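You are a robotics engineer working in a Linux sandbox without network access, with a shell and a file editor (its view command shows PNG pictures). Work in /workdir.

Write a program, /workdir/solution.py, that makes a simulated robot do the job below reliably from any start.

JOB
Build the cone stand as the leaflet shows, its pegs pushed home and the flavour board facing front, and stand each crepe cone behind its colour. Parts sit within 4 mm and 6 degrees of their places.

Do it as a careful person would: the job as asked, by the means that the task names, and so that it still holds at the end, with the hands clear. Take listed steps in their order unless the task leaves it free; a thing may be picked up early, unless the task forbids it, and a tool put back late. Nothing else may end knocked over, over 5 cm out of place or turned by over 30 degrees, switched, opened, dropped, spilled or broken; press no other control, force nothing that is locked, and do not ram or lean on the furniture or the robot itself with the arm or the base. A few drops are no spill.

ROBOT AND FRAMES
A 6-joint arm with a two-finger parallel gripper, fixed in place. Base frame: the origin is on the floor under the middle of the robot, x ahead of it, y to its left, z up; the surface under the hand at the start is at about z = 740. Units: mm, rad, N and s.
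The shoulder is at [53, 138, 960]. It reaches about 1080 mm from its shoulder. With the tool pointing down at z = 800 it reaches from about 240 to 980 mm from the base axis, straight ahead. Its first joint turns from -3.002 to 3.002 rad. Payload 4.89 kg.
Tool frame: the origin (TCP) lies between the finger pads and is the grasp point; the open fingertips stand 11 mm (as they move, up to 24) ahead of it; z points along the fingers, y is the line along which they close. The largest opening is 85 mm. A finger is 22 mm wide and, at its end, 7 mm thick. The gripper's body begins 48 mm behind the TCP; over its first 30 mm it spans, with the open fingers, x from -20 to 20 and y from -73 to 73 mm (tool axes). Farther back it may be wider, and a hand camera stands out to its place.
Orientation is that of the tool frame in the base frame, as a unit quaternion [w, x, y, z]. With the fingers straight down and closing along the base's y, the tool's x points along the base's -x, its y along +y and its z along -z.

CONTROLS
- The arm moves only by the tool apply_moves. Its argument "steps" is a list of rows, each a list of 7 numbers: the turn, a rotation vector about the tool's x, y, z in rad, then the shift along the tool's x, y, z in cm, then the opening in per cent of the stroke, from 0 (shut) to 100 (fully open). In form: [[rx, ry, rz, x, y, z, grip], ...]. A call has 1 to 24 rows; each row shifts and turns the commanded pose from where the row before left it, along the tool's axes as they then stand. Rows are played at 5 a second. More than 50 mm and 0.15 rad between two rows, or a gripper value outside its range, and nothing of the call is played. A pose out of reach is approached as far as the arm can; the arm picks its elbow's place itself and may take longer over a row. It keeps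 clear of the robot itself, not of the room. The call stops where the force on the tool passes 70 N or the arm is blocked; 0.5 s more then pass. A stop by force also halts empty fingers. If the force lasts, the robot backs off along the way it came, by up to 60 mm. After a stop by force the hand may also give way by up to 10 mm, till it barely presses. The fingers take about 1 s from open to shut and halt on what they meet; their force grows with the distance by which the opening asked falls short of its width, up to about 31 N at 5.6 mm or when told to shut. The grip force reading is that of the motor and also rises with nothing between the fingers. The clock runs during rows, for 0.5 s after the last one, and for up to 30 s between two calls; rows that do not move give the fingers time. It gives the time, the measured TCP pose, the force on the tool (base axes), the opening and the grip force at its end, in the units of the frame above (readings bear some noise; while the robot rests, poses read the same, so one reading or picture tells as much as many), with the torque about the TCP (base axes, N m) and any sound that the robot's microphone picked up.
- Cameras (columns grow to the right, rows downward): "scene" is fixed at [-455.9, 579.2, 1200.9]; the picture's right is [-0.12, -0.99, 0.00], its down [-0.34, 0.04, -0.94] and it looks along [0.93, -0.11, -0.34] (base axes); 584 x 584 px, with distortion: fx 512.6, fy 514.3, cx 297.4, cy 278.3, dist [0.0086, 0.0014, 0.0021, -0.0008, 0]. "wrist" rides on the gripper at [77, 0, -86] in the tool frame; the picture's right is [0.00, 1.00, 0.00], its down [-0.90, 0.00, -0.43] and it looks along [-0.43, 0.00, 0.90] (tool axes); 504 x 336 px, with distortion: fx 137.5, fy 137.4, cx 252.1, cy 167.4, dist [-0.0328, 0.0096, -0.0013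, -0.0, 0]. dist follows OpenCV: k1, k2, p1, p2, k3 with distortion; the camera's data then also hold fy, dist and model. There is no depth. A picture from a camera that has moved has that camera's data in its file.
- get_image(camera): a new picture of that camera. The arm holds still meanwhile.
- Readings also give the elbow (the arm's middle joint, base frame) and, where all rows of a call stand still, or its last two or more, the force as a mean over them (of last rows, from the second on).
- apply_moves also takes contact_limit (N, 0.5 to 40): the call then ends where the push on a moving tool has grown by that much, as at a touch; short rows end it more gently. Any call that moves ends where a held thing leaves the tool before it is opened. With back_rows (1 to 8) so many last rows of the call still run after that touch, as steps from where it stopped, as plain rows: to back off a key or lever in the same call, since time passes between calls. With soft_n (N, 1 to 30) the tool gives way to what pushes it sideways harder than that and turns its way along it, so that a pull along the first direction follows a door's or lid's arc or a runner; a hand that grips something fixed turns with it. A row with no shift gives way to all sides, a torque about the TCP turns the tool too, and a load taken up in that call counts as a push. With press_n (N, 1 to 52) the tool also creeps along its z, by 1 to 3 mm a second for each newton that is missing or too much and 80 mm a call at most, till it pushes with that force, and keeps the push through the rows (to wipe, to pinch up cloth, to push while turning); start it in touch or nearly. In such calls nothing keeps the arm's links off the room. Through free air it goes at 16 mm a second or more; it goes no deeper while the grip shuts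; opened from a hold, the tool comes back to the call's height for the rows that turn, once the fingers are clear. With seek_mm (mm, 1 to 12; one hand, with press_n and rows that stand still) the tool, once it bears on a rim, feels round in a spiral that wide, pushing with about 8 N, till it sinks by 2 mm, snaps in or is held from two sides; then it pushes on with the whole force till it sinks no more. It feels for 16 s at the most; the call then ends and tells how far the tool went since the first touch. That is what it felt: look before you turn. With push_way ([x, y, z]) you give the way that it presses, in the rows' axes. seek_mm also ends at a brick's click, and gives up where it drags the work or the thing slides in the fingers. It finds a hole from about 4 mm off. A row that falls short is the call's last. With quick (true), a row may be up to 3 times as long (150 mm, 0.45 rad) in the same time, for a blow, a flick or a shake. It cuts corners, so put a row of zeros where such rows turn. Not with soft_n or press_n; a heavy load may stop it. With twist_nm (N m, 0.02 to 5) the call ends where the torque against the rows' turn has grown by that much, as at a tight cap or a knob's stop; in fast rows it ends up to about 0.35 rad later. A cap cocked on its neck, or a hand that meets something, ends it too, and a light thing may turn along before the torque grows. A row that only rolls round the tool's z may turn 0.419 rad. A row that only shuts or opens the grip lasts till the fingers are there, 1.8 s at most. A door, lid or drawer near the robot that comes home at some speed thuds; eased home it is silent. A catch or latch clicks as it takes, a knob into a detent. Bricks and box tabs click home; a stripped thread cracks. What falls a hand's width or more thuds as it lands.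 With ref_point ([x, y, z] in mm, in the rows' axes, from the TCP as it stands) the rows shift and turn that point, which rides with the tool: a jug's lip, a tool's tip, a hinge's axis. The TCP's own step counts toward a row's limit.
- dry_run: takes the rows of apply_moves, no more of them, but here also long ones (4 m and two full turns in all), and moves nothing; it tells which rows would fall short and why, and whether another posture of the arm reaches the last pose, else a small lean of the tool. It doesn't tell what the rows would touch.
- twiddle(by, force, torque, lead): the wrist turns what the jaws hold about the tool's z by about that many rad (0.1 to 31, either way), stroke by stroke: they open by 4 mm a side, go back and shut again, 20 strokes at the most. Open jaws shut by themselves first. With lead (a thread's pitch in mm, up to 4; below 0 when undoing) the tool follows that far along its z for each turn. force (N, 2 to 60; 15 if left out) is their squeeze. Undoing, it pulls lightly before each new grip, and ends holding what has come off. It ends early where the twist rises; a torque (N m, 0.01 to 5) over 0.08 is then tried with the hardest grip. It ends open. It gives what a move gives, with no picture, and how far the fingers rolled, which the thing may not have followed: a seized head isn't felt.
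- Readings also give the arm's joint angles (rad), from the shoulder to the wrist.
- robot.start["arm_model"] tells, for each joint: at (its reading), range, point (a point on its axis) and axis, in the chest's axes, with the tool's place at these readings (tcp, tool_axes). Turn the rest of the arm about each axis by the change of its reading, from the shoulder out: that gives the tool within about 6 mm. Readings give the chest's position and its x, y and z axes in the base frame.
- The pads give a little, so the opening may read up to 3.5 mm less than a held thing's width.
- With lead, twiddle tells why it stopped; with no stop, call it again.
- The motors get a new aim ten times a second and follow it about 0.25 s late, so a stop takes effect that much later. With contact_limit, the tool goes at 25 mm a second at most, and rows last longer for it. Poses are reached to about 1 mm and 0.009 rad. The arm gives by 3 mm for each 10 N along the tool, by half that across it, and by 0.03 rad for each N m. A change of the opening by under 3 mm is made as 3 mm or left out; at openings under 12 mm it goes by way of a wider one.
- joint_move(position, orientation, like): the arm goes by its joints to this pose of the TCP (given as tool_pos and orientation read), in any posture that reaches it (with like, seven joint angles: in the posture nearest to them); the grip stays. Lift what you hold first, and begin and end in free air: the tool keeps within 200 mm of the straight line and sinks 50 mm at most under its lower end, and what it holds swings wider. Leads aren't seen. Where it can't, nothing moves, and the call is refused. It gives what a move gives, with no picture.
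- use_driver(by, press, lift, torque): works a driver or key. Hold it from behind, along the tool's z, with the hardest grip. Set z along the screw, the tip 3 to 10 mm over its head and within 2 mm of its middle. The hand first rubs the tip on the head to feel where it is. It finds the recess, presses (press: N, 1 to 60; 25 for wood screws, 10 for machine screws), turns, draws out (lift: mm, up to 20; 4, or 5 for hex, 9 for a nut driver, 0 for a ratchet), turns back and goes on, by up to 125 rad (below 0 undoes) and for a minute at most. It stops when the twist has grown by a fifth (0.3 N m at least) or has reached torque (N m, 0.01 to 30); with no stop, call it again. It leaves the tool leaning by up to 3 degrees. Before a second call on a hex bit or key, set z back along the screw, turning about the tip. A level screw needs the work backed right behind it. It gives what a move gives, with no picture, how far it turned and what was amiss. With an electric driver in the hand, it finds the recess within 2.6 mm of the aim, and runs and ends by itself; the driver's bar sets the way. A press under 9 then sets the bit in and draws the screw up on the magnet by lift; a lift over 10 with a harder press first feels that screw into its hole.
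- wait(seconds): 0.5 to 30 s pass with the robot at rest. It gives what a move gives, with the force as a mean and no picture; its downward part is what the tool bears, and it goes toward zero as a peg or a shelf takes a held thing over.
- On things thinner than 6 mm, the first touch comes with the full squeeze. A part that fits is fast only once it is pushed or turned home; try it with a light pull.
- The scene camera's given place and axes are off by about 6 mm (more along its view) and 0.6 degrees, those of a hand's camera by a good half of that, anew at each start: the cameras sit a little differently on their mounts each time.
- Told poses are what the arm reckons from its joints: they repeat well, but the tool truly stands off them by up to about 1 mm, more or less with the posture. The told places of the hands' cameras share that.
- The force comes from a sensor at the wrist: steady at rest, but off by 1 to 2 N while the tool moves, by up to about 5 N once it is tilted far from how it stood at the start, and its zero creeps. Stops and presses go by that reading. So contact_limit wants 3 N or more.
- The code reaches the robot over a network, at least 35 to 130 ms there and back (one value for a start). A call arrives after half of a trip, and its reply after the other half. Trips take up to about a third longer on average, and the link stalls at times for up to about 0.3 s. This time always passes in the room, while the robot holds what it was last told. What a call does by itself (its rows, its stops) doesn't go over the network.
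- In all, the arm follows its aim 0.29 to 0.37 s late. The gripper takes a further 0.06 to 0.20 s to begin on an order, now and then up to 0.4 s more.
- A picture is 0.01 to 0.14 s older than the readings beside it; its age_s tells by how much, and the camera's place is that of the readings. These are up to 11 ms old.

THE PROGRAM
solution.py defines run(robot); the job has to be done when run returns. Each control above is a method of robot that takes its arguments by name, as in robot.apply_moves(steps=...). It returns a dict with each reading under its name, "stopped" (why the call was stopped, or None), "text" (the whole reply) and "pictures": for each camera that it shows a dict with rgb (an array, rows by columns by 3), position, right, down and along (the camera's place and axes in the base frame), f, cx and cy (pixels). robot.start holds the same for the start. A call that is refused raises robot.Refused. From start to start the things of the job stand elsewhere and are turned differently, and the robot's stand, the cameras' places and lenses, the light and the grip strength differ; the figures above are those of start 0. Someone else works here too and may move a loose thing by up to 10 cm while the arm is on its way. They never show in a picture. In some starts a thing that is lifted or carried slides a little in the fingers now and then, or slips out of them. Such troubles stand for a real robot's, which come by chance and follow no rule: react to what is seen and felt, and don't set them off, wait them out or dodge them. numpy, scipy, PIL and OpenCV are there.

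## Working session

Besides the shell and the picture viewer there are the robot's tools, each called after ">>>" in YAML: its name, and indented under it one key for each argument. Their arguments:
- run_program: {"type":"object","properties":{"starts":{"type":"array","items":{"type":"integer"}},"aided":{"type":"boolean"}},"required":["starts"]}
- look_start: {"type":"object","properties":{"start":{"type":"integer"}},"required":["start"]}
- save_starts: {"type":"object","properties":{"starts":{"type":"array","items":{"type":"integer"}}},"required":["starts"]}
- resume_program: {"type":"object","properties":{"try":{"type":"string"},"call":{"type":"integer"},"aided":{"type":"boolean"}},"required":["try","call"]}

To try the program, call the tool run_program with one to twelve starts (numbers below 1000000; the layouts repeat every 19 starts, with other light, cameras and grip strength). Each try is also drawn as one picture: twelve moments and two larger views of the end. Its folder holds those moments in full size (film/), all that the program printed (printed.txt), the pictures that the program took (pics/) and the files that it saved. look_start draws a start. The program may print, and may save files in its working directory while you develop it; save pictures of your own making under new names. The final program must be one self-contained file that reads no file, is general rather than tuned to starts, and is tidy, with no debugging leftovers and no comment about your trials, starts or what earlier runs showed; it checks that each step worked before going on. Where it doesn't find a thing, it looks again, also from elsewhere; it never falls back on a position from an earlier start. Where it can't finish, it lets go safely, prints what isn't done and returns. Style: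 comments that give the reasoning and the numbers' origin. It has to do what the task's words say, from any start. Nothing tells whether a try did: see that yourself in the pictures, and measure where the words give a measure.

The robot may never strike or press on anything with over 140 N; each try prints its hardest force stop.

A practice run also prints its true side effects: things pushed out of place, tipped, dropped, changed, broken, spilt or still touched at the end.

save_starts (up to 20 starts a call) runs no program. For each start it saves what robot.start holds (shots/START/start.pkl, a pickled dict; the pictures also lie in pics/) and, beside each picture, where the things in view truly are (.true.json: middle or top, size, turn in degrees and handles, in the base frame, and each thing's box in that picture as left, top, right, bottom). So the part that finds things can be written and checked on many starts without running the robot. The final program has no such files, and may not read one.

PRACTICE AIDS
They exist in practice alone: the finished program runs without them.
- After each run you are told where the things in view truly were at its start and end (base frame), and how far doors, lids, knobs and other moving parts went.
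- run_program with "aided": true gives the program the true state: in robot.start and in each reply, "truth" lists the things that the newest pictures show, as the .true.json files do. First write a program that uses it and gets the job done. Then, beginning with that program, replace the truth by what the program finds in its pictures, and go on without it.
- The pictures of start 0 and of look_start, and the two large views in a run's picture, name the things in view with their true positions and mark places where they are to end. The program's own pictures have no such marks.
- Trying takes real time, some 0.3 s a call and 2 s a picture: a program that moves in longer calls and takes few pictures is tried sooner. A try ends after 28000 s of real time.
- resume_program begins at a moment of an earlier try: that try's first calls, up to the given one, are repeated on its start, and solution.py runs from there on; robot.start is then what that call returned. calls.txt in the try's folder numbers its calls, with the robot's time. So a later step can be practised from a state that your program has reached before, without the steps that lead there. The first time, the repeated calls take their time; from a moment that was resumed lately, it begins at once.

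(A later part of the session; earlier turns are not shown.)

```bash
cd /workdir && ls && ls src dev && wc -l src/*.py && cat final.sh build.sh && cat dev/sub.py
```

```text
build.sh
dev
final.sh
old
pics
runs
shots
solution.py
src
start0
v
dev:
ba.py
base.py
cams.npy
e30.py
e31.py
e32.py
e33.py
e34.py
e35.py
e36.py
e37.py
e38.py
e39.py
e40.py
e41.py
e42.py
e43.py
e44.py
e45.py
e46.py
e47.py
ex1.py
ex10.py
ex11.py
ex2.py
ex3.py
ex4.py
ex5.py
ex6.py
ex7.py
ex8.py
ex9.py
f.py
hook.py
lib.py
m1.py
m2.py
m3.py
m4.py
m5.py
p.sh
q.py
q1.py
q10.py
q11.py
q12.py
q13.py
q14.py
q15.py
q16.py
q2.py
q2b.py
q3.py
q4.py
q5.py
q6.py
q7.py
q8.py
q9.py
rect.py
res.py
show.py
state.py
sub.py
t1.py
t10.py
t11.py
t12.py
t13.py
t14.py
t15.py
t16.py
t17.py
t2.py
t3.py
t4.py
t5.py
t6.py
t7.py
t8.py
t9.py
zoom.py

src:
a_geometry.py
b_vision.py
c_arm.py
d_scene.py
e_plan.py
f_job.py
   393 src/a_geometry.py
   544 src/b_vision.py
   166 src/c_arm.py
   435 src/d_scene.py
   255 src/e_plan.py
   480 src/f_job.py
  2273 total
#!/bin/sh
# builds the final program: the sources without their trace lines
cd /workdir && cat src/*.py | grep -v -E '^\s*trace\(|# trace$' > solution.py && python3 -m py_compile solution.py && rm -rf __pycache__ && wc -l solution.py
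grep -n trace solution.py; awk 'length>100{print FNR": "$0}' solution.py; python3 -m pyflakes solution.py 2>/dev/null
#!/bin/sh
# build.sh [dev files...]: concatenates the sources into solution.py
cd /workdir && cat src/*.py "$@" > solution.py && python3 -m py_compile solution.py && rm -rf __pycache__ && wc -l solution.py
def sub(f,a,b):
    f='/workdir/src/'+[x for x in __import__('os').listdir('/workdir/src') if x[0]==f][0]
    s=open(f).read(); assert s.count(a)==1,(f,a,s.count(a)); open(f,'w').write(s.replace(a,b))
```

```bash
cd /workdir && cat src/a_geometry.py src/b_vision.py
```

```text
"""Builds the cone stand in the leaflet's order and fills it with the crepe cones.

Every part is found by its colours in the hand camera and then measured by fitting the edges
of its shape. Each part is measured again just before it is gripped, in the fingers, and
after it is let go. All places of the stand are reckoned from the plinth, whose board groove
marks the front. Units: mm, rad, N. Poses are 4 x 4 matrices.
"""
import copy
import itertools

import cv2
import numpy as np
from scipy.ndimage import gaussian_filter1d
from scipy.optimize import linear_sum_assignment
from scipy.spatial import KDTree
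from scipy.spatial.distance import cdist
from scipy.spatial.transform import Rotation

X, Y, UP = np.eye(3)


class Trouble(Exception):
    """A step has gone wrong in a way that calls for another attempt, or for stopping."""


class Dropped(Trouble):
    """The part has slipped out of the fingers."""


# ------------------------------------------------------------------------------------ poses

def pose(place=(0, 0, 0), turn=(0, 0, 0)):
    """The pose with this origin and this rotation vector."""
    m = np.eye(4)
    m[:3, :3] = Rotation.from_rotvec(np.array(turn, float)).as_matrix()
    m[:3, 3] = place
    return m


def level(place, yaw=0.):
    return pose(place, (0, 0, yaw))


def inv(m):
    return np.linalg.inv(m)


def put(m, points):
    return np.asarray(points, float) @ m[:3, :3].T + m[:3, 3]


def shifted(m, by):
    """The pose moved along the base's axes."""
    return pose(by) @ m


def turn_of(m):
    return Rotation.from_matrix(m[:3, :3]).as_rotvec()


def yaw_of(m):
    return np.arctan2(m[1, 0], m[0, 0])


def lean_of(m):
    return np.arccos(np.clip(m[2, 2], -1, 1))


def wrap(angle):
    return (angle + np.pi) % (2 * np.pi) - np.pi


def heading(yaw):
    return np.array([np.cos(yaw), np.sin(yaw), 0.])


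def norm(v, axis=None):
    return np.linalg.norm(v, axis=axis)


def turned(m, count):
    """The pose, turned about its own z in so many even steps."""
    return [m @ level(0, 2 * np.pi * i / count) for i in range(count)]


def blend(poses):
    """The mean of poses that lie close together."""
    return pose(np.mean([m[:3, 3] for m in poses], 0),
                Rotation.from_matrix([m[:3, :3] for m in poses]).mean().as_rotvec())


# ----------------------------------------------------------------------------------- shapes

def oblong(x, y, length, width, cut=0.):
    """The outline of a rectangle round (x, y), with its corners cut off if asked."""
    a, b = length / 2, width / 2
    if cut:
        half = [(a - cut, -b), (a, cut - b), (a, b - cut), (a - cut, b)]
    else:
        half = [(a, -b), (a, b)]
    return np.vstack([half, -np.array(half)]) + (x, y)


def circle(x, y, radius, n=24):
    t = np.arange(n) * 2 * np.pi / n
    return np.c_[x + radius * np.cos(t), y + radius * np.sin(t)]


def spread(length, step):
    """Fractions along an edge, about a step apart and clear of its rounded ends."""
    n = max(1, int((length - 2) / step))
    return .5 + (np.arange(n) - (n - 1) / 2) * step / length


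# Stands an outline drawn in (y, z) upright, with its thickness along x.
UPRIGHT = np.array([[0., 0, 1, 0], [1, 0, 0, 0], [0, 1, 0, 0], [0, 0, 0, 1]])


class Prism:
    """An outline with holes, drawn out from one height to another."""
    CELLS = 4  # per mm, in the raster that tells what is solid

    def __init__(self, loops, low, high, frame=np.eye(4), top_only=False):
        self.loops = [np.array(loop, float) for loop in loops]
        self.frame, self.top_only = frame, top_only
        self.low = np.r_[self.loops[0].min(0), low]
        self.high = np.r_[self.loops[0].max(0), high]
        size = np.ceil((self.high - self.low)[:2] * self.CELLS).astype(int) + 2
        self.raster = np.zeros(size[::-1], np.uint8)
        for i, loop in enumerate(self.loops):
            corners = np.round((loop - self.low[:2]) * self.CELLS).astype(np.int32)
            cv2.fillPoly(self.raster, [corners], int(i == 0))

    def hides(self, points, eye):
        """Which of the points lie behind the prism as seen from the eye."""
        back = inv(self.frame)
        start = put(back, points)
        ray = put(back, eye) - start
        ray[abs(ray) < 1e-9] = 1e-9
        t0, t1 = (self.low - start) / ray, (self.high - start) / ray
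        enter = np.maximum(np.minimum(t0, t1).max(1), 0)
        leave = np.minimum(np.maximum(t0, t1).min(1), 1)
        hit = enter < leave
        t = enter[hit, None] + (leave - enter)[hit, None] * np.linspace(.01, .99, 24)
        at = start[hit, None, :2] + t[..., None] * ray[hit, None, :2] - self.low[:2]
        cell = np.round(at * self.CELLS).astype(int)
        hit[hit] = self.raster[cell[..., 1], cell[..., 0]].any(1)
        return hit

    def edges(self, step):
        """Points on the edges, each with the edge's direction and a way out of the solid."""
        rows = []
        low, high = self.low[2], self.high[2]
        for k, loop in enumerate(self.loops):
            side = np.roll(loop, -1, 0) - loop
            length = norm(side, 1)
            along = side / length[:, None]
            sense = np.sign(np.sum(loop[:, 0] * side[:, 1] - loop[:, 1] * side[:, 0]))
            out = (-sense if k else sense) * np.c_[along[:, 1], -along[:, 0]]
            for i, corner in enumerate(loop):
                for z, up in ((high, 1),) if self.top_only else ((high, 1), (low, -1)):
                    if length[i] > 2.5:
                        rows += [[*(corner + f * side[i]), z, *along[i], 0, *out[i], up]
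                                 for f in spread(length[i], step)]
                # Short edges get their points closer, as they alone fix a plate seen edge-on.
                if k == 0 and not self.top_only and out[i] @ out[i - 1] < .8:
                    rows += [[*corner, low + f * (high - low), 0, 0, 1, *(out[i] + out[i - 1]), 0]
                             for f in spread(high - low, min(step, (high - low) / 12))]
        rows = np.array(rows).reshape(-1, 3, 3) @ self.frame[:3, :3].T
        rows[:, 0] += self.frame[:3, 3]
        return rows

    def face(self):
        """Points 4 mm apart on the upper end face."""
        cells = np.argwhere(self.raster[::4 * self.CELLS, ::4 * self.CELLS])[:, ::-1]
        return put(self.frame, np.c_[4 * cells + self.low[:2], np.full(len(cells), self.high[2])])


class Shape:
    """A part made of prisms. Its origin is the middle of its underside."""
    rough = 1.

    def __init__(self, *prisms, step=3.):
        self.prisms = prisms
        if step:
            self.rows = np.vstack([p.edges(step) for p in prisms])
            self.skin = np.vstack([self.rows[:, 0]] + [p.face() for p in prisms])
            self.middle = (self.skin.min(0) + self.skin.max(0)) / 2

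    def edges(self, eye):
        return self.rows

    def hides(self, points, eye):
        return np.any([p.hides(points, eye) for p in self.prisms], 0)


class ConeShape:
    """A crepe cone, with its origin at its tip. Its outline depends on where the eye is."""
    RIM, SLEEVE, TOP = 129., 104., 139.
    rough = 2.  # its rim waves by 2 mm, so edges are matched twice as loosely

    def __init__(self):
        self.skin = np.vstack([self.ring(z, 36, 0)[:, 0] for z in np.arange(self.RIM, 0, -8)]
                              + [np.c_[circle(0, 0, r), np.full(24, z)]
                                 for r, z in ((19, self.RIM + 6), (8, self.TOP))])
        self.middle = self.TOP / 2 * UP
        self.cream = np.vstack([np.c_[circle(0, 0, r, 12), np.full(12, self.TOP - .6 * r)]
                                for r in (3, 6, 9)])
        self.crepe = np.vstack([np.c_[circle(0, 0, r), np.full(24, z)] for r, z in (
            (24.6, 109), (25, 116), (25.4, 123), (23, self.RIM))])

    def radius(self, z):
        return np.interp(z, [0, self.SLEEVE, self.RIM], [2, 23.8, 25.2])

    def ring(self, z, n, up):
        out = np.c_[circle(0, 0, 1, n), np.zeros(n)]
        return np.stack([out * self.radius(z) + z * UP, np.cross(UP, out), out + up * UP], 1)

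    def edges(self, eye):
        rows = [self.ring(self.RIM, 48, 1), self.ring(self.SLEEVE, 36, 0)]
        slope = .21
        z = np.arange(4, self.RIM - 4, 3.)
        # The line of sight grazes the flank where the flank's normal is square to it.
        grazing = (self.radius(0) + slope * eye[2]) / max(norm(eye[:2]), 1e-6)
        if abs(grazing) < .9:
            for side in (-1, 1):
                out = heading(np.arctan2(eye[1], eye[0]) + side * np.arccos(grazing))
                at = self.radius(z)[:, None] * out + z[:, None] * UP
                rows.append(np.stack(np.broadcast_arrays(at, UP + slope * out, 2 * out), 1))
        return np.vstack(rows)

    def hides(self, points, eye):
        far = norm(eye - points, 1)[:, None]
        ray = (eye - points) / far
        nearest = -(points[:, :2] * ray[:, :2]).sum(1) / ((ray[:, :2] ** 2).sum(1) + 1e-9)
        at_rim = (self.RIM - 1 - points[:, 2]) / np.where(abs(ray[:, 2]) < 1e-6, 1e-6, ray[:, 2])
        t = np.c_[at_rim, nearest[:, None] + np.linspace(-30, 30, 13)].clip(1, far)
        at = points[:, None] + t[..., None] * ray[:, None]
        inside = (at[..., 2] > 0) & (at[..., 2] < self.RIM)
        return (inside & (norm(at[..., :2], 2) < self.radius(at[..., 2]) - .3)).any(1)


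# The kit's measures, from close pictures of its parts. In the plinth's frame x runs to the
# right and y to the back, as seen from the stand's front.
PLINTH_TOP = 26.
GROOVE_DEPTH = 18.
CHEEK_X, CHEEK_Y, BOARD_Y = 112., 10., -76.
TENON_Y, TENON_HEIGHT = 37., 30.
SHOULDERS = (92., 132.)  # front and back, over the cheek's foot
SHELF_THICK = 12.
HOLE_PITCH = 68.
PEG_HEAD = (2.5, 18.5)  # its span along the peg's x; the shank points to -x
BOARD_HEIGHT = 58.


def cheek_outline():
    """The stepped outline of a cheek and the two peg holes in its tenons."""
    outline, holes = [(-70, 0), (70, 0)], []
    for y, z in ((TENON_Y, SHOULDERS[1]), (-TENON_Y, SHOULDERS[0])):
        top = z + TENON_HEIGHT
        outline += [(69.7 if y > 0 else 0, z), (y + 12.9, z), (y + 12.9, top - 3.2),
                    (y + 9.7, top), (y - 9.7, top), (y - 12.9, top - 3.2), (y - 12.9, z),
                    (0 if y > 0 else -69.7, z)]
        holes.append(oblong(y, z + 16.7, 11.5, 11.2))
    return [outline] + holes


PLINTH = Shape(Prism([oblong(0, 0, 280, 180), oblong(0, BOARD_Y, 180.9, 8.6)]
                     + [oblong(x, CHEEK_Y, 9.1, 139.9) for x in (-CHEEK_X, CHEEK_X)],
                     0, PLINTH_TOP, top_only=True), step=4.)
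CHEEK = Shape(Prism(cheek_outline(), -4.3, 4.3, UPRIGHT), step=5.)
SHELF = Shape(Prism([oblong(0, 0, 290, 55.9, 3)]
                    + [oblong(x, 0, 10.2, 27.4) for x in (-CHEEK_X, CHEEK_X)]
                    + [circle(x, 0, 18.2) for x in (-HOLE_PITCH, 0, HOLE_PITCH)],
                    0, SHELF_THICK))
PEG = Shape(Prism([oblong(10.5, 0, 15.4, 15.2)], 0, 15.9),
            Prism([[(2.8, -4.9), (2.8, 4.9), (-13.5, 4.9), (-18, 2.6), (-18, -2.6), (-13.5, -4.9)]],
                  0, 7.2), step=1.5)
BOARD = Shape(Prism([oblong(0, 0, 180, 8)], 0, BOARD_HEIGHT))
CONE = ConeShape()
RACK = Shape(Prism([oblong(0, 0, 96, 160)], 0, 20))
HOLDER = Shape(Prism([oblong(0, 0, 120, 40)], 0, 20))
TRAY_HOLES = [(x, y) for x in (-75, 0, 75) for y in (-37, 37)]
TRAY = Shape(Prism([oblong(0, 0, 224, 144)] + [circle(*hole, 18.2) for hole in TRAY_HOLES], 70, 80),
             *[Prism([oblong(x, 0, 6, 144)], 0, 70) for x in (-109, 109)], step=5.)
LEAFLET = Shape(Prism([oblong(0, 150, 420, 300)], -2, 0, pose(turn=(1.06, 0, 0))), step=8.)


def lying(shape, about=X, angle=0.):
    """The pose of a part that is turned so, and rests on z = 0 with its middle over the origin."""
    at = pose(turn=angle * about)
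    return shifted(at, (*-put(at, shape.middle)[:2], -put(at, shape.skin)[:, 2].min()))


QUARTER = np.pi / 2
RESTS = {  # the ways in which each kind of part stays on a table
    "cheek": [lying(CHEEK, Y, a) for a in (QUARTER, -QUARTER)],
    "shelf": [lying(SHELF)] + [lying(SHELF, X, a) for a in (QUARTER, -QUARTER)],
    "peg": [lying(PEG), lying(PEG, Y, QUARTER)]
    + [lying(PEG, X, a) for a in (QUARTER, -QUARTER, np.pi)],
    "board": [lying(BOARD)] + [lying(BOARD, about, a) for about in (X, Y)
                               for a in (QUARTER, -QUARTER)] + [lying(BOARD, X, np.pi)],
    "cone": [lying(CONE, Y, QUARTER - .2)]}


def tip_reach(opening):
    """How far the fingertips stand ahead of the TCP: they swing on links of 57.5 mm, which
    gives the stated 11 mm when open and 24 mm when shut."""
    return np.sqrt(57.5 ** 2 - (opening / 2 - 5.7) ** 2) - 33


def hand_shape(opening):
    """The gripper in the tool's frame, grown by about 2 mm, to mask it in pictures."""
    half, tip = opening / 2, tip_reach(opening)
    prisms = [Prism([[(-45, -150), (45, -150), (45, -80), (22, -52), (-22, -52), (-45, -80)]],
                    -23, 23, UPRIGHT)]
    for side in (-1, 1):
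        pad = [(half + 1, tip + 2), (half + 16, tip + 2), (half + 16, tip - 40),
               (half + 1, tip - 40)]
        links = [(half - 1, tip - 36), (half + 35, tip - 43), (75, -90), (0, -90), (3, -75)]
        prisms += [Prism([np.array(pad) * (side, 1)], -13, 13, UPRIGHT),
                   Prism([np.array(links) * (side, 1)], -21, 21, UPRIGHT)]
    return Shape(*prisms, step=None)


def hand_boxes(width, opening):
    """The room that the hand takes up between two openings, as boxes in the tool's frame that
    are mirrored in y: x from, x to, y from, y to, z from, z to."""
    inner, half, tip = width / 2, opening / 2, tip_reach(width)
    return np.array([(-11, 11, inner, half + 8, tip - 6, tip),  # fingertip
                     (-11.5, 11.5, inner, half + 14, tip - 38, tip - 6),  # finger
                     (-18, 18, half, half + 32, tip - 55, tip - 38),  # its links
                     (-18, 18, 0, min(half + 45, 73), tip - 70, tip - 55),
                     (-20, 20, 0, 73, -103, tip - 70),
                     (-40, 40, 0, 40, -250, -103),  # body
                     (-58, -20, 0, 20, -122, -80),  # box on its back
                     (40, 104, 0, 16, -130, -84)])  # camera


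def box_gaps(boxes, tool, points, floor):
    """How far each of the hand's boxes is from the points and from the floor's height."""
    low, high = boxes[:, ::2], boxes[:, 1::2]
    at = put(inv(tool), points)
    at = at[at[:, 2] < 35]
    at[:, 1] = abs(at[:, 1])
    beyond = np.maximum(low - at[:, None], at[:, None] - high)
    gaps = (norm(beyond.clip(0), 2) + beyond.max(2).clip(None, 0)).min(0, initial=99)
    rise = np.array([tool[2, 0], -abs(tool[2, 1]), tool[2, 2]])
    return np.minimum(gaps, tool[2, 3] + np.minimum(low * rise, high * rise).sum(1) - floor)


def hand_points(opening):
    """Points all through the hand, its corners among them, in the tool's frame."""
    half = np.array([point for box in hand_boxes(opening, opening) for point in itertools.product(
        *np.linspace(box[::2], box[1::2], 3).T)])
< truncated lines 356-655 >
...  return 0.

        def misses(x):
            at = frame @ pose(x[:3], x[3:])
            return np.concatenate([((view.pixels(put(at, points)) - uv) * normal).sum(1)
                                   for view, points, uv, normal, _ in found])

        x = solve(misses, np.concatenate([f[4] for f in found]), x, leeway,
                  reach * group[0].shape.rough)
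        for thing, seat in zip(group, seats):
            thing.at = frame @ pose(x[:3], x[3:]) @ seat
    return agreement(group, views, others)


def calibrate(mount, views, thing):
    """Finds the camera's true mount, and the pose and height of a flat thing that was seen with
    the hand turned and tilted in several ways."""
    mount.error, start = np.eye(4), thing.at
    # The mount is told to about 4 mm and 0.007 rad. The table's height is held far tighter than
    # it is told, as some thousand edge points pull at it, all with the same error.
    leeway = [5] * 3 + [.01] * 3 + [10, 10, .25, .1]

    def sighting(view):
        # Till the mount is known, each view puts the thing in a place of its own.
        trials = [thing.copy(start @ level((x, y, 0), yaw)) for x in range(-9, 10, 3)
                  for y in range(-9, 10, 3) for yaw in (-.025, 0, .025)]
        best = max(trials, key=lambda t: agreement([t], [view]))
        fit([best], [view], (), (4, 4, 4, .005, .005, .03), (2, 1.5, 1.5))
        return best

    def misses(x):
        at, error = start @ level(x[6:9], x[9]), pose(x[:3], x[3:6])
        return np.concatenate([
            ((view.pixels(put(at, points), view.told @ error) - uv) * normal).sum(1)
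            for view, points, uv, normal, _ in found])

    x, sightings = np.zeros(len(leeway)), [sighting(view) for view in views]
    for scale in (6, 2, 1.5, 1.5):
        found = [match(view, seen, (), min(scale, 2)) for view, seen in zip(views, sightings)]
        found = [(view, *f) for view, f in zip(views, found) if f]
        if found:
            x = solve(misses, np.concatenate([f[4] for f in found]), x, leeway, scale)
        mount.error, thing.at = pose(x[:3], x[3:6]), start @ level(x[6:9], x[9])
        sightings = [thing] * len(views)


# ------------------------------------------------------------------------ finding by colour

def patch(length, width, x=0., y=0.):
    return [oblong(x, y, length, width)]


def border(length, width, gap, depth, x=0., y=0.):
    return [oblong(x, y, length + 2 * (gap + depth), width + 2 * (gap + depth)),
            oblong(x, y, length + 2 * gap, width + 2 * gap)]


def ring(inner, outer):
    return [circle(0, 0, outer), circle(0, 0, inner)]


def cheek_signs():
    signs = [(z, "wood", .5, patch(6, 130)) for z in (40, 75)]
    for z, y, length in ((SHOULDERS[0], -60, 18), (SHOULDERS[0], -12, 20), (122, -TENON_Y, 20),
                         (SHOULDERS[1], 12, 20), (SHOULDERS[1], 60, 18), (162, TENON_Y, 20)):
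        signs += [(z, "pale", .25, patch(6, length, 0, y)),
                  (z, "pale", -.25, [oblong(0, y, 26, length), oblong(0, y, 14, length)])]
    return signs


class Kind:
    """How a kind of part is known from above. Each sign is a height over the part's foot, a
    material, a weight and the area in which that material is wanted (or, below 0, not)."""

    def __init__(self, name, shape, foot, sunk, cell, turns, symmetry, apart, least, signs):
        self.name, self.shape, self.foot, self.sunk, self.cell = name, shape, foot, sunk, cell
        self.yaws = np.arange(turns) * 2 * np.pi / symmetry / turns
        self.apart, self.least, self.signs = apart, least, signs
        self.radius = max(norm(s[3][0], 1).max() for s in signs)


SHELF_HOLES = [circle(x, 0, 17) for x in (-HOLE_PITCH, 0, HOLE_PITCH)]
KINDS = {kind.name: kind for kind in (
    Kind("plinth", PLINTH, 0, 0, 4, 60, 2, 150, .4,
         [(PLINTH_TOP, "walnut", 1, patch(276, 176)),
          (PLINTH_TOP, "walnut", -.7, border(280, 180, 4, 14))]),
    Kind("shelf", SHELF, 0, 0, 3, 90, 2, 50, .5,
         [(SHELF_THICK, "pale", 1, patch(286, 52) + SHELF_HOLES),
          (SHELF_THICK, "pale", -.6, border(290, 56, 2, 10))]
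         + [(SHELF_THICK, "pale", -.2, [circle(x, 0, 13)]) for x in (-HOLE_PITCH, 0, HOLE_PITCH)]),
    Kind("cheek", CHEEK, 4, 17, 2, 120, 1, 30, 1., cheek_signs()),
    Kind("board", BOARD, 4, 17, 2, 90, 2, 100, .35,
         [(BOARD_HEIGHT, "white", 1, patch(176, 6)),
          (BOARD_HEIGHT, "white", -.6, patch(176, 14, 0, 18)),
          (BOARD_HEIGHT, "white", -.6, patch(176, 14, 0, -18)),
          (BOARD_HEIGHT, "white", -.3, border(180, 8, 3, 12)),
          (25, "green", -1, patch(170, 5))]),
    Kind("peg", PEG, 0, 0, 1.5, 36, 1, 30, .7,
         [(15, "blue", .5, patch(14, 14, 10.5)), (7, "blue", .5, patch(17, 7, -8)),
          (10, "green", .5, border(37, 16, 10, 8)), (10, "white", -1, border(37, 16, 10, 8)),
          (7, "blue", -.6, [oblong(-11, 0, 20, 22), oblong(-9.5, 0, 17, 12)]),
          (10, "blue", -1, border(37, 16, 8, 12))]),
    Kind("leaflet", LEAFLET, 0, 0, 8, 60, 1, 200, .3,
         [(z, "green", -.5, patch(410, 20, 0, z * .56)) for z in (20, 70)]
         + [(z, "white", .5, patch(410, 20, 0, z * .56)) for z in (20, 70, 150)]
         + [(20, "green", .3, patch(24, 24, x, 11)) for x in (-228, 228)]
         + [(0, "white", -.6, patch(410, 16, 0, -14))]),
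    Kind("cone", CONE, 4.5, 75, 2, 1, 1, 45, .9,
         [(CONE.TOP - 6, "white", .7, [circle(0, 0, 8)]), (CONE.RIM, "wood", 1, ring(21, 25)),
          (CONE.RIM, "white", -.7, ring(20, 25)), (CONE.RIM, "wood", -.3, ring(29, 35)),
          (CONE.RIM - 30, "green", -1, [circle(0, 0, 18)])]))}


def find(kind, views, floor, centre, radius, count, strictness=1.):
    """The best-looking places for a kind of part that stands on the height floor, within a
    square round centre: a list of (score, thing), the best first."""
    cell = kind.cell
    half = int((radius + kind.radius) / cell) + 1
    axis = np.arange(-half, half + 1) * cell
    grid = np.stack(np.meshgrid(centre[0] + axis, centre[1] + axis, [0.]), -1)[:, :, 0]
    n = cv2.getOptimalDFTSize(len(axis))
    size = int(kind.radius / cell) + 2
    layers = {}
    for z, material in {sign[:2] for sign in kind.signs}:
        points = grid + (floor + kind.foot + z) * UP
        total, weights = 0., 1e-3
        for view in views:
            # Steep views count most: in them things hide each other least.
            ray = view.eye - points
            weight = view.sample("free", points) * (ray[..., 2] / norm(ray, 2)).clip(0) ** 6
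            total, weights = total + weight * view.sample(material, points), weights + weight
        layers[z, material] = np.fft.rfft2((total / weights).astype(np.float32), (n, n))
    best = np.full((n, n), -9, np.float32)
    best_yaw = np.zeros((n, n), np.float32)
    for yaw in kind.yaws:
        masks = {key: np.zeros((2 * size + 1,) * 2, np.float32) for key in layers}
        for z, material, weight, loops in kind.signs:
            mask = np.zeros((2 * size + 1,) * 2, np.uint8)
            # The mask is drawn mirrored, as a product of spectra is a convolution.
            corners = [(size - loop @ level(0, yaw)[:2, :2].T / cell) * 16 for loop in loops]
            cv2.fillPoly(mask, [c.round().astype(np.int32) for c in corners], 255, cv2.LINE_AA, 4)
            masks[z, material] += weight * mask.astype(np.float32) / mask.sum()
        spectrum = sum(layers[key] * np.fft.rfft2(masks[key], (n, n)) for key in layers)
        score = np.roll(np.fft.irfft2(spectrum, (n, n)), (-size, -size), (0, 1))
        best_yaw[score > best] = yaw
        best = np.maximum(best, score)
    best = best[:len(axis), :len(axis)]
    best[abs(grid[..., :2] - centre[:2]).max(2) > radius] = -9
    found = []
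    while len(found) < count and best.max() > strictness * kind.least:
        i = np.unravel_index(best.argmax(), best.shape)
        at = level(grid[i] + (floor + kind.foot) * UP, float(best_yaw[i]))
        found.append((float(best[i]), Thing(kind.name, kind.shape, at, kind.sunk)))
        best[norm(grid - grid[i], 2) < kind.apart] = -9
    return found


# --------------------------------------------------------------------- finding fallen parts

class Ground:
    """A map of the table that tells where nothing stands but parts of the job."""
    CELL, HALF = 5., 300

    def __init__(self, views, height, parts):
        self.height = height
        axis = (np.arange(2 * self.HALF) - self.HALF + .5) * self.CELL
        self.grid = np.stack(np.meshgrid(axis, axis, [height], indexing="ij"), -1)[:, :, 0]
        green = np.max([v.sample("green", self.grid) * v.sample("free", self.grid)
                        for v in views], 0)
        self.bare = cv2.morphologyEx(np.uint8(green > .5) | self.covered(parts, 5),
                                     cv2.MORPH_OPEN, np.ones((3, 3)))

    def cells(self, points):
        cells = (points[..., :2] / self.CELL + self.HALF).clip(0, 2 * self.HALF - 1).astype(int)
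        return cells[..., 0], cells[..., 1]

    def covered(self, things, margin):
        mask = np.zeros(self.grid.shape[:2], np.uint8)
        for thing in things:
            cv2.fillConvexPoly(mask, cv2.convexHull(np.int32(self.cells(thing.skin)).T[:, ::-1]
                                                    .copy()), 1)
        return cv2.dilate(mask, np.ones((margin, margin)))

    def walls(self):
        """The table stands in a corner of the room, with walls at its back and at its right end.
        Gives those two edges, each as its outward normal and its distance from the base axis."""
        _, labels, sizes, _ = cv2.connectedComponentsWithStats(self.bare)
        top = self.grid[(self.bare > 0) & (sizes[labels, cv2.CC_STAT_AREA] > 1000)]
        corners = cv2.boxPoints(cv2.minAreaRect(np.float32(top[:, :2])))
        sides = (corners + np.roll(corners, 1, 0)) / 2
        normals = sides - corners.mean(0)
        normals /= norm(normals, 1)[:, None]
        return [(normal, normal @ side) for normal, side in zip(normals, sides) if normal[0] > 0]

    def room(self, things):
        """For each cell, its distance from the table's edge and from all that stands on it."""
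        free = self.bare * (1 - self.covered(things, 1))
        return self.CELL * cv2.distanceTransform(free, cv2.DIST_L2, 5)


MATERIALS = {"plinth": "walnut", "cheek": "wood", "shelf": "wood", "peg": "blue",
             "board": "white", "rack": "wood", "holder": "wood", "tray": "white"}


def novelty(view, name, things, ground):
    """For each pixel, how likely a part of this kind lies along its ray: 1 where the bare table
    should be seen and isn't, 0 where it is seen, and a half where nothing can be told."""
    layers, rays = view.colours(), view.rays()
    reach = (view.eye[2] - ground.height) / (-rays[..., 2:]).clip(.05)
    likely = .5 + .5 * view.widened(ground.bare[ground.cells(view.eye + reach * rays)])
    for thing in sorted(things, key=lambda t: t.middle[2]):
        uv = view.pixels(thing.skin)
        uv = uv[uv[:, 0] != -99]
        if len(uv):
            mask = cv2.fillConvexPoly(np.zeros(likely.shape, np.uint8),
                                      cv2.convexHull(np.int32(uv.round())), 1)
            mask = cv2.dilate(mask, np.ones((3, 3))) > 0
            # On a known thing, only a colour other than its own is news.
            own = layers[MATERIALS[thing.name]][mask] if thing.name in MATERIALS else 1
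            likely[mask] = .9 - .4 * own
    fits = .5 + .5 * layers[MATERIALS[name]] if name in MATERIALS else 1
    likely = (1 - layers["green"]) * (.5 + (likely - .5) * (2 * fits - 1))
    return np.float32(.5 + (likely - .5) * layers["free"])


def newness(thing, views, maps, others):
    """The mean of the views' novelty maps over the part, as far as they show it."""
    values = []
    for view, likely in zip(views, maps):
        uv = view.pixels(thing.skin[view.shows(thing.skin, others)]).round().astype(int)
        values.extend(likely[uv[:, 1], uv[:, 0]])
    return sum(values) / max(len(values), 1)


def seek(thing, views, maps, floor, centre, radius):
    """Poses of any kind in which the part fills space that all the views' novelty maps show to
    be taken by something new, the best first. Guesses that start from each way of lying, and
    from tumbled poses, are improved by random steps that get ever smaller."""
    shape, random = thing.shape, np.random.default_rng(0)
    size = np.ptp(shape.skin, axis=0).max()
    cell = radius / 70
    axis = np.arange(-radius, radius, cell)
    heights = floor + np.arange(0, min(centre[2] - floor + radius, 240), cell)
    grid = np.stack(np.meshgrid(centre[0] + axis, centre[1] + axis, heights, indexing="ij"), -1)
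    seen = []
    for view, likely in zip(views, maps):
        uv = np.float32(view.pixels(grid.reshape(len(axis), -1, 3)))
        seen.append(cv2.remap(likely, uv[..., 0], uv[..., 1], cv2.INTER_LINEAR, borderValue=.5)
                    .reshape(grid.shape[:3]))
    # Views that tell nothing about a cell are left out of its mean.
    weights = abs(np.array(seen) - .5) + .05
    taken = np.pad(((weights * seen).sum(0) / weights.sum(0) + np.min(seen, 0).clip(0, .5) * 2
                    * np.mean(seen, 0)) / 2, 1)
    corner = grid[0, 0, 0] - cell
    points = shape.skin[random.choice(len(shape.skin), 150)] - shape.middle

    def score(turns, places):
        at = np.einsum("...ij,nj->...ni", turns, points) + places[..., None, :]
        index = np.round((at - corner) / cell).clip(0, np.array(taken.shape) - 1).astype(int)
        return taken[index[..., 0], index[..., 1], index[..., 2]].mean(-1)

    rests = [level(0, yaw) @ rest for rest in RESTS[thing.name] + [np.eye(4)]
             for yaw in np.arange(8) * np.pi / 4]
    turns = np.array([m[:3, :3] for m in rests] + list(Rotation.random(32, random).as_matrix()))
    odds = np.exp(16 * taken[1:-1, 1:-1, 1:-1].astype(float)).ravel()
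    places = grid.reshape(-1, 3)[random.choice(len(odds), (len(turns), 150), p=odds / odds.sum())]
    each = np.arange(len(turns))
    places = places[each, score(turns[:, None], places).argmax(1)]
    for stride in np.geomspace(.25, .015, 40):
        steps = stride * random.normal(size=(len(turns), 30, 6)) * (np.arange(30) > 0)[:, None]
        steps *= random.random(steps.shape) < .5
        tried = (Rotation.from_rotvec(steps[..., :3].reshape(-1, 3)).as_matrix()
                 .reshape(len(turns), -1, 3, 3) @ turns[:, None],
                 places[:, None] + steps[..., 3:] * size / 2)
        scores = score(*tried)
        turns, places = (t[each, scores.argmax(1)] for t in tried)
    found = []
    for i in np.argsort(-scores.max(1)):
        at = pose(places[i], Rotation.from_matrix(turns[i]).as_rotvec()) @ pose(-shape.middle)
        offsets = [thing.copy(at).offset(other) for other in found]
        if all(norm(shift) > size / 10 or turn > .3 for shift, turn in offsets):
            found.append(at)
    return found
```

```bash
cd /workdir && sed -n 352,393p src/a_geometry.py; sed -n 1,265p src/b_vision.py
```

```text
def hand_points(opening):
    """Points all through the hand, its corners among them, in the tool's frame."""
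    half = np.array([point for box in hand_boxes(opening, opening) for point in itertools.product(
        *np.linspace(box[::2], box[1::2], 3).T)])
    return np.vstack([half, half * (1, -1, 1)])


class Thing:
    """A part with the pose at which it was last seen, and how deep it stands in a holder."""

    def __init__(self, name, shape, at, sunk=0.):
        self.name, self.shape, self.at, self.sunk = name, shape, at, sunk
        self.known = True  # false while its pose is only a guess
        self.colour = None  # of a cone; of the board, its three colours from left to right
        self.step = None  # of the leaflet, once it is built in

    @property
    def place(self):
        return self.at[:3, 3]

    @property
    def middle(self):
        return put(self.at, self.shape.middle)

    @property
    def skin(self):
        return put(self.at, self.shape.skin)

    def copy(self, at=None):
        return Thing(self.name, self.shape, self.at if at is None else at, self.sunk)

    def alike(self, at=None):
        """The poses in which it looks and serves the same as in this one."""
        at = self.at if at is None else at
        return turned(at, {"shelf": 2, "cone": 24}.get(self.name, 1))

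    def offset(self, at):
        """How far it is shifted and turned from a pose."""
        shift = self.middle - put(at, self.shape.middle)
        if self.name == "cone":
            return shift, lean_of(inv(at) @ self.at)
        return shift, min(norm(turn_of(inv(at) @ m)) for m in self.alike())


# --------------------------------------------------------------------------------- pictures

def tool_pose(reading):
    w, x, y, z = reading["orientation"]
    return pose(reading["tool_pos"], Rotation.from_quat([x, y, z, w]).as_rotvec())


class Mount:
    """Where the hand camera sits on the tool (as told, and the error of that), and how it shows
    the green table: as the log ratios of red and of blue to green, and the log of green."""

    def __init__(self):
        self.samples = []
        self.told = np.eye(4)
        self.error = np.eye(4)
        self.green = None

    def learn(self, tool, camera):
        # The tool's orientation is read to three decimals only, so several are averaged.
        if len(self.samples) < 12:
            self.samples.append(inv(tool) @ camera)
            self.told = blend(self.samples)


class View:
    """One picture of the hand camera with all that is needed to project into it."""
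    hands = {}

    def __init__(self, picture, reading, mount):
        self.rgb = np.asarray(picture["rgb"], np.float32)
        self.mount = mount
        axes = np.array([picture["right"], picture["down"], picture["along"]], float).T
        self.told = pose(picture["position"], Rotation.from_matrix(axes).as_rotvec())
        mount.learn(tool_pose(reading), self.told)
        self.focus = np.array([picture["f"], picture.get("fy", picture["f"])])
        # The told centre counts from the picture's corner, indices from a pixel's middle.
        self.centre = np.array([picture["cx"], picture["cy"]]) - .5
        self.dist = np.array(picture.get("dist", np.zeros(5)), float)
        opening = int(round(np.clip(reading["width"], 0, 85)))
        if opening not in View.hands:
            View.hands[opening] = hand_shape(opening)
        self.hand = View.hands[opening]
        self.layers = None

    @property
    def camera(self):
        return self.told @ self.mount.error

    @property
    def tool(self):
        return self.told @ inv(self.mount.told)

    @property
    def eye(self):
        return self.camera[:3, 3]

    def pixels(self, points, camera=None):
        """Projects base-frame points; those behind or far beside the lens land outside."""
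        local = put(inv(self.camera if camera is None else camera), points)
        depth = np.maximum(local[..., 2], 1e-3)
        x, y = (local[..., 0] / depth).clip(-4, 4), (local[..., 1] / depth).clip(-4, 4)
        k1, k2, p1, p2, k3 = self.dist
        r2 = x * x + y * y
        gain = 1 + r2 * (k1 + r2 * (k2 + r2 * k3))
        bent = np.stack([x * gain + 2 * p1 * x * y + p2 * (r2 + 2 * x * x),
                         y * gain + p1 * (r2 + 2 * y * y) + 2 * p2 * x * y], -1)
        return np.where(local[..., 2:] > 10, bent * self.focus + self.centre, -99.)

    def shows(self, points, things=(), margin=6):
        """Which points are in the picture and hidden neither by the hand nor by the things."""
        uv = self.pixels(points)
        size = np.array(self.rgb.shape[1::-1])
        seen = ((uv > margin) & (uv < size - margin)).all(1)
        for shape, at in [(self.hand, self.tool)] + [(t.shape, t.at) for t in things]:
            if seen.any():
                back = inv(at)
                seen[seen] = ~shape.hides(put(back, points[seen]), put(back, self.eye))
        return seen

    def tints(self):
        """Each pixel's log ratios of red and of blue to green, and the log of its green; and
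        which pixels are bright enough for these to be sure."""
        red, green, blue = cv2.split(np.log(cv2.GaussianBlur(self.rgb, (0, 0), .6) + 4))
        return np.dstack([red - green, blue - green, green]), green > np.percentile(green, 90) - 1.2

    def greenest(self):
        """The tint of the greenest surface that fills a hundredth of the picture. No fixed bound
        would do, as a colour cast can make the grey wall half as green as the table."""
        tint, lit = self.tints()
        green = cv2.erode(np.where(lit, np.minimum(-tint[..., 0], -tint[..., 1]), -1), None)
        return np.median(tint[green > np.percentile(green, 99) - .08], 0)

    def colours(self):
        """Maps of how well each pixel fits each material, and of where the hand is not.

        Tints are taken against that of the table in the same picture, which cancels the
        exposure and the colour cast."""
        if self.layers is None:
            tint, lit = self.tints()
            table = lit & (norm(tint[..., :2] - self.mount.green[:2], 2) < .1)
            base = np.median(tint[table], 0) if table.sum() > 1500 else self.mount.green
            red, blue, light = cv2.split(np.float32(tint - base))

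            def over(value, low, high):
                return np.clip((value - low) / (high - low), 0, 1)

            # Where the red channel is at its limit, lit wood looks paler than it is.
            glare = over(tint[..., 0] + tint[..., 2], np.log(235), np.log(255))
            wood = (over(red + .15 * glare, .22, .34) * over(red, .9, .7)
                    * over(blue - .07 * glare, .03, -.05))
            self.layers = {
                "free": self.unhidden(),
                "green": (over(red + .15 * glare, .24, .14) * over(blue, .25, .15)
                          * over(light, -1.6, -1.1)),
                "wood": wood * over(light, -1.5, -1),
                "pale": wood * over(light, -.15, .15),
                "walnut": (over(red, .28, .37) * over(blue, -.16, -.06) * over(light, .25, .05)
                           * over(light, -1.3, -.9)),
                "white": (over(red, .08, .16) * over(red, .42, .34) * over(blue, -.06, .04)
                          * over(blue, .4, .3) * over(light, -.1, .3)),
                "blue": over(blue - red, .25, .5) * over(blue, .15, .35),
                # These two hold in the hand's shadow too. A crepe is yellower than any wood.
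                "cream": (over(red, .08, .16) * over(red, .5, .42) * over(blue, -.2, -.1)
                          * over(blue, .4, .3)),
                "crepe": over(red, .3, .4) * over(blue, -.13, -.23),
                "tint": np.dstack([red, blue, light])}
        return self.layers

    def rays(self):
        """The lines of sight of every fourth pixel, in the base frame."""
        rows, columns = self.rgb.shape[:2]
        grid = np.stack(np.meshgrid(np.arange(1.5, columns, 4), np.arange(1.5, rows, 4)), -1)
        flat = (grid - self.centre) / self.focus
        r2 = (flat ** 2).sum(2, keepdims=True)
        flat /= 1 + r2 * (self.dist[0] + r2 * self.dist[1])
        return np.dstack([flat, np.ones_like(r2)]) @ self.camera[:3, :3].T

    def widened(self, coarse):
        """A mask over the rays, shrunk by one of them and brought to the picture's size."""
        return cv2.resize(cv2.erode(coarse.astype(np.float32), np.ones((3, 3))),
                          self.rgb.shape[1::-1])

    def unhidden(self):
        far = put(inv(self.tool), self.eye + 300 * self.rays())
        hidden = self.hand.hides(far.reshape(-1, 3), put(inv(self.tool), self.eye))
        return self.widened(~hidden.reshape(far.shape[:2]))

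    def sample(self, layer, points):
        uv = self.pixels(points).astype(np.float32)
        if uv.ndim == 2:
            return self.sample(layer, np.asarray(points)[None])[0]
        return cv2.remap(self.colours()[layer], uv[..., 0], uv[..., 1], cv2.INTER_LINEAR)

    def edges_near(self, points, directions, reach):
        """For points on a shape's edges: the picture's best edge within reach (pixels) of
        each, the normal along which it was sought, and how much it can be trusted."""
        uv = self.pixels(points)
        along = self.pixels(points + .5 * directions) - uv
        along /= norm(along, 1)[:, None] + 1e-9
        normal = np.c_[-along[:, 1], along[:, 0]]
        steps = np.arange(-reach - 2, reach + 2.01, .25)
        strip = (uv[:, None, None] + steps[:, None, None] * normal[:, None, None]
                 + np.array([-1., 0, 1])[:, None] * along[:, None, None])
        strip = strip.reshape(len(uv), -1, 2).astype(np.float32)
        profile = cv2.remap(self.rgb, strip[..., 0], strip[..., 1], cv2.INTER_CUBIC)
        profile = profile.reshape(len(uv), len(steps), 3, 3).mean(2)
        slope = 4 * norm(gaussian_filter1d(profile, 1.8, axis=1, order=1), 2)
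        peak = np.zeros_like(slope)
        peak[:, 1:-1] = (slope[:, 1:-1] >= slope[:, :-2]) & (slope[:, 1:-1] > slope[:, 2:])
        # Near edges are preferred, lest a strong neighbour take the place of a weak one.
        merit = (peak * (abs(steps) <= reach) * np.minimum(slope, 45)
                 * np.exp(-.5 * (steps / (.6 * reach)) ** 2))
        i, k = np.arange(len(uv)), merit.argmax(1).clip(1, len(steps) - 2)
        left, mid, right = slope[i, k - 1], slope[i, k], slope[i, k + 1]
        between = (.5 * (left - right) / np.minimum(left - 2 * mid + right, -1e-6)).clip(-1, 1)
        # The grain makes slopes of about 4 grey levels a pixel.
        trust = np.where(merit.max(1) > 0, ((mid - 4) / 18).clip(0, 1), 0)
        return uv + (steps[k] + .25 * between)[:, None] * normal, normal, trust


# ---------------------------------------------------------------------------- fitting edges

# How far each kind of fit may move a pose: mm along, then rad about, the thing's own axes.
ON_TABLE, ANY_WAY = (8, 8, 0, 0, 0, .15), (6, 6, 6, .1, .1, .1)
COARSE = (5, 4, 3, 2, 1.5, 1.5)  # pixels within which edges are sought, round by round


def match(view, thing, others, reach):
    """The thing's visible edge points in its own frame, and what the picture shows there."""
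    rows = thing.shape.edges(put(inv(thing.at), view.eye))
    rows = rows[rows[:, 0, 2] >= thing.sunk - .01]
    seen = view.shows(put(thing.at, rows[:, 0] + .45 * rows[:, 2]),
                      [thing] + [t for t in others if t is not thing])
    rows = rows[seen]
    if not len(rows):
        return None
    found = view.edges_near(put(thing.at, rows[:, 0]), rows[:, 1] @ thing.at[:3, :3].T,
                            max(reach, 1.5 * thing.shape.rough))
    return (rows[:, 0], *found)


def solve(misses, trust, start, leeway, reach):
    """One robust Gauss-Newton step for misses(x), held toward x = 0 by the leeway."""
    leeway = np.asarray(leeway, float)
    free = np.flatnonzero(leeway)
    miss = misses(start)
    slopes = np.stack([(misses(start + 1e-4 * np.eye(len(start))[i]) - miss) / 1e-4
                       for i in free], 1)
    pull = leeway[free] ** -2
    step = np.zeros(len(free))
    for _ in range(8):
        weight = trust / (1 + ((miss + slopes @ step) / (.25 * reach)) ** 2)
        step = np.linalg.solve(slopes.T @ (slopes * weight[:, None]) + np.diag(pull),
                               -slopes.T @ (weight * miss) - pull * start[free])
    result = start.copy()
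    result[free] += step
    return result


def samples(layer, views, points, things):
    """A colour map's values at those of the points that the things don't hide, from all views."""
    return np.concatenate([view.sample(layer, points)[view.shows(points, things)]
                           for view in views])


def cone_bonus(cone, views, others):
    """A cone's rim hardly stands out from wood, while a shelf's hole passes for one. So its
    score rises by up to 0.15 where cream and crepe are seen, and falls by 0.35 where not."""
    # The crepe's band is so narrow that half of its points take on their neighbours' colours.
    seen = [samples(layer, views, put(cone.at, points), [cone, *others]) / enough
            for layer, points, enough in (("cream", CONE.cream, .9), ("crepe", CONE.crepe, .45))]
    return .5 * (min(1, *[s.mean() if len(s) else .7 for s in seen]) - .7)


def agreement(group, views, others=()):
    """The share of the things' visible edge points that have an edge within a pixel. A few
    points agree by chance, so what is hardly in view gets a low score."""
    hits = []
    for view, thing in itertools.product(views, group):
        found = match(view, thing, [*group, *others], 1.5)
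        if found:
            points, uv, normal, trust = found
            miss = ((view.pixels(put(thing.at, points)) - uv) * normal).sum(1)
            hits.extend(np.interp(abs(miss), (.7, 1.3), (1, 0)) * (trust > .15))
    share = sum(hits) / max(len(hits), 30 + 15 * (len(views) + len(group)))
    return share + (cone_bonus(group[0], views, others) if group[0].name == "cone" else 0)


def fit(group, views, others=(), leeway=ON_TABLE, reaches=COARSE, frame=None):
    """Moves a group of things as one till their edges lie on the pictures', and returns the
    agreement. The leeway counts along the frame's axes, by default the first thing's."""
    frame = group[0].at if frame is None else frame
    seats = [inv(frame) @ thing.at for thing in group]
    x = np.zeros(6)
    for reach in reaches:
        found = [(view, seat, match(view, thing, [*group, *others], reach))
                 for view in views for thing, seat in zip(group, seats)]
        found = [(view, put(seat, f[0]), *f[1:]) for view, seat, f in found if f]
        if not found:
            return 0.

        def misses(x):
            at = frame @ pose(x[:3], x[3:])
```

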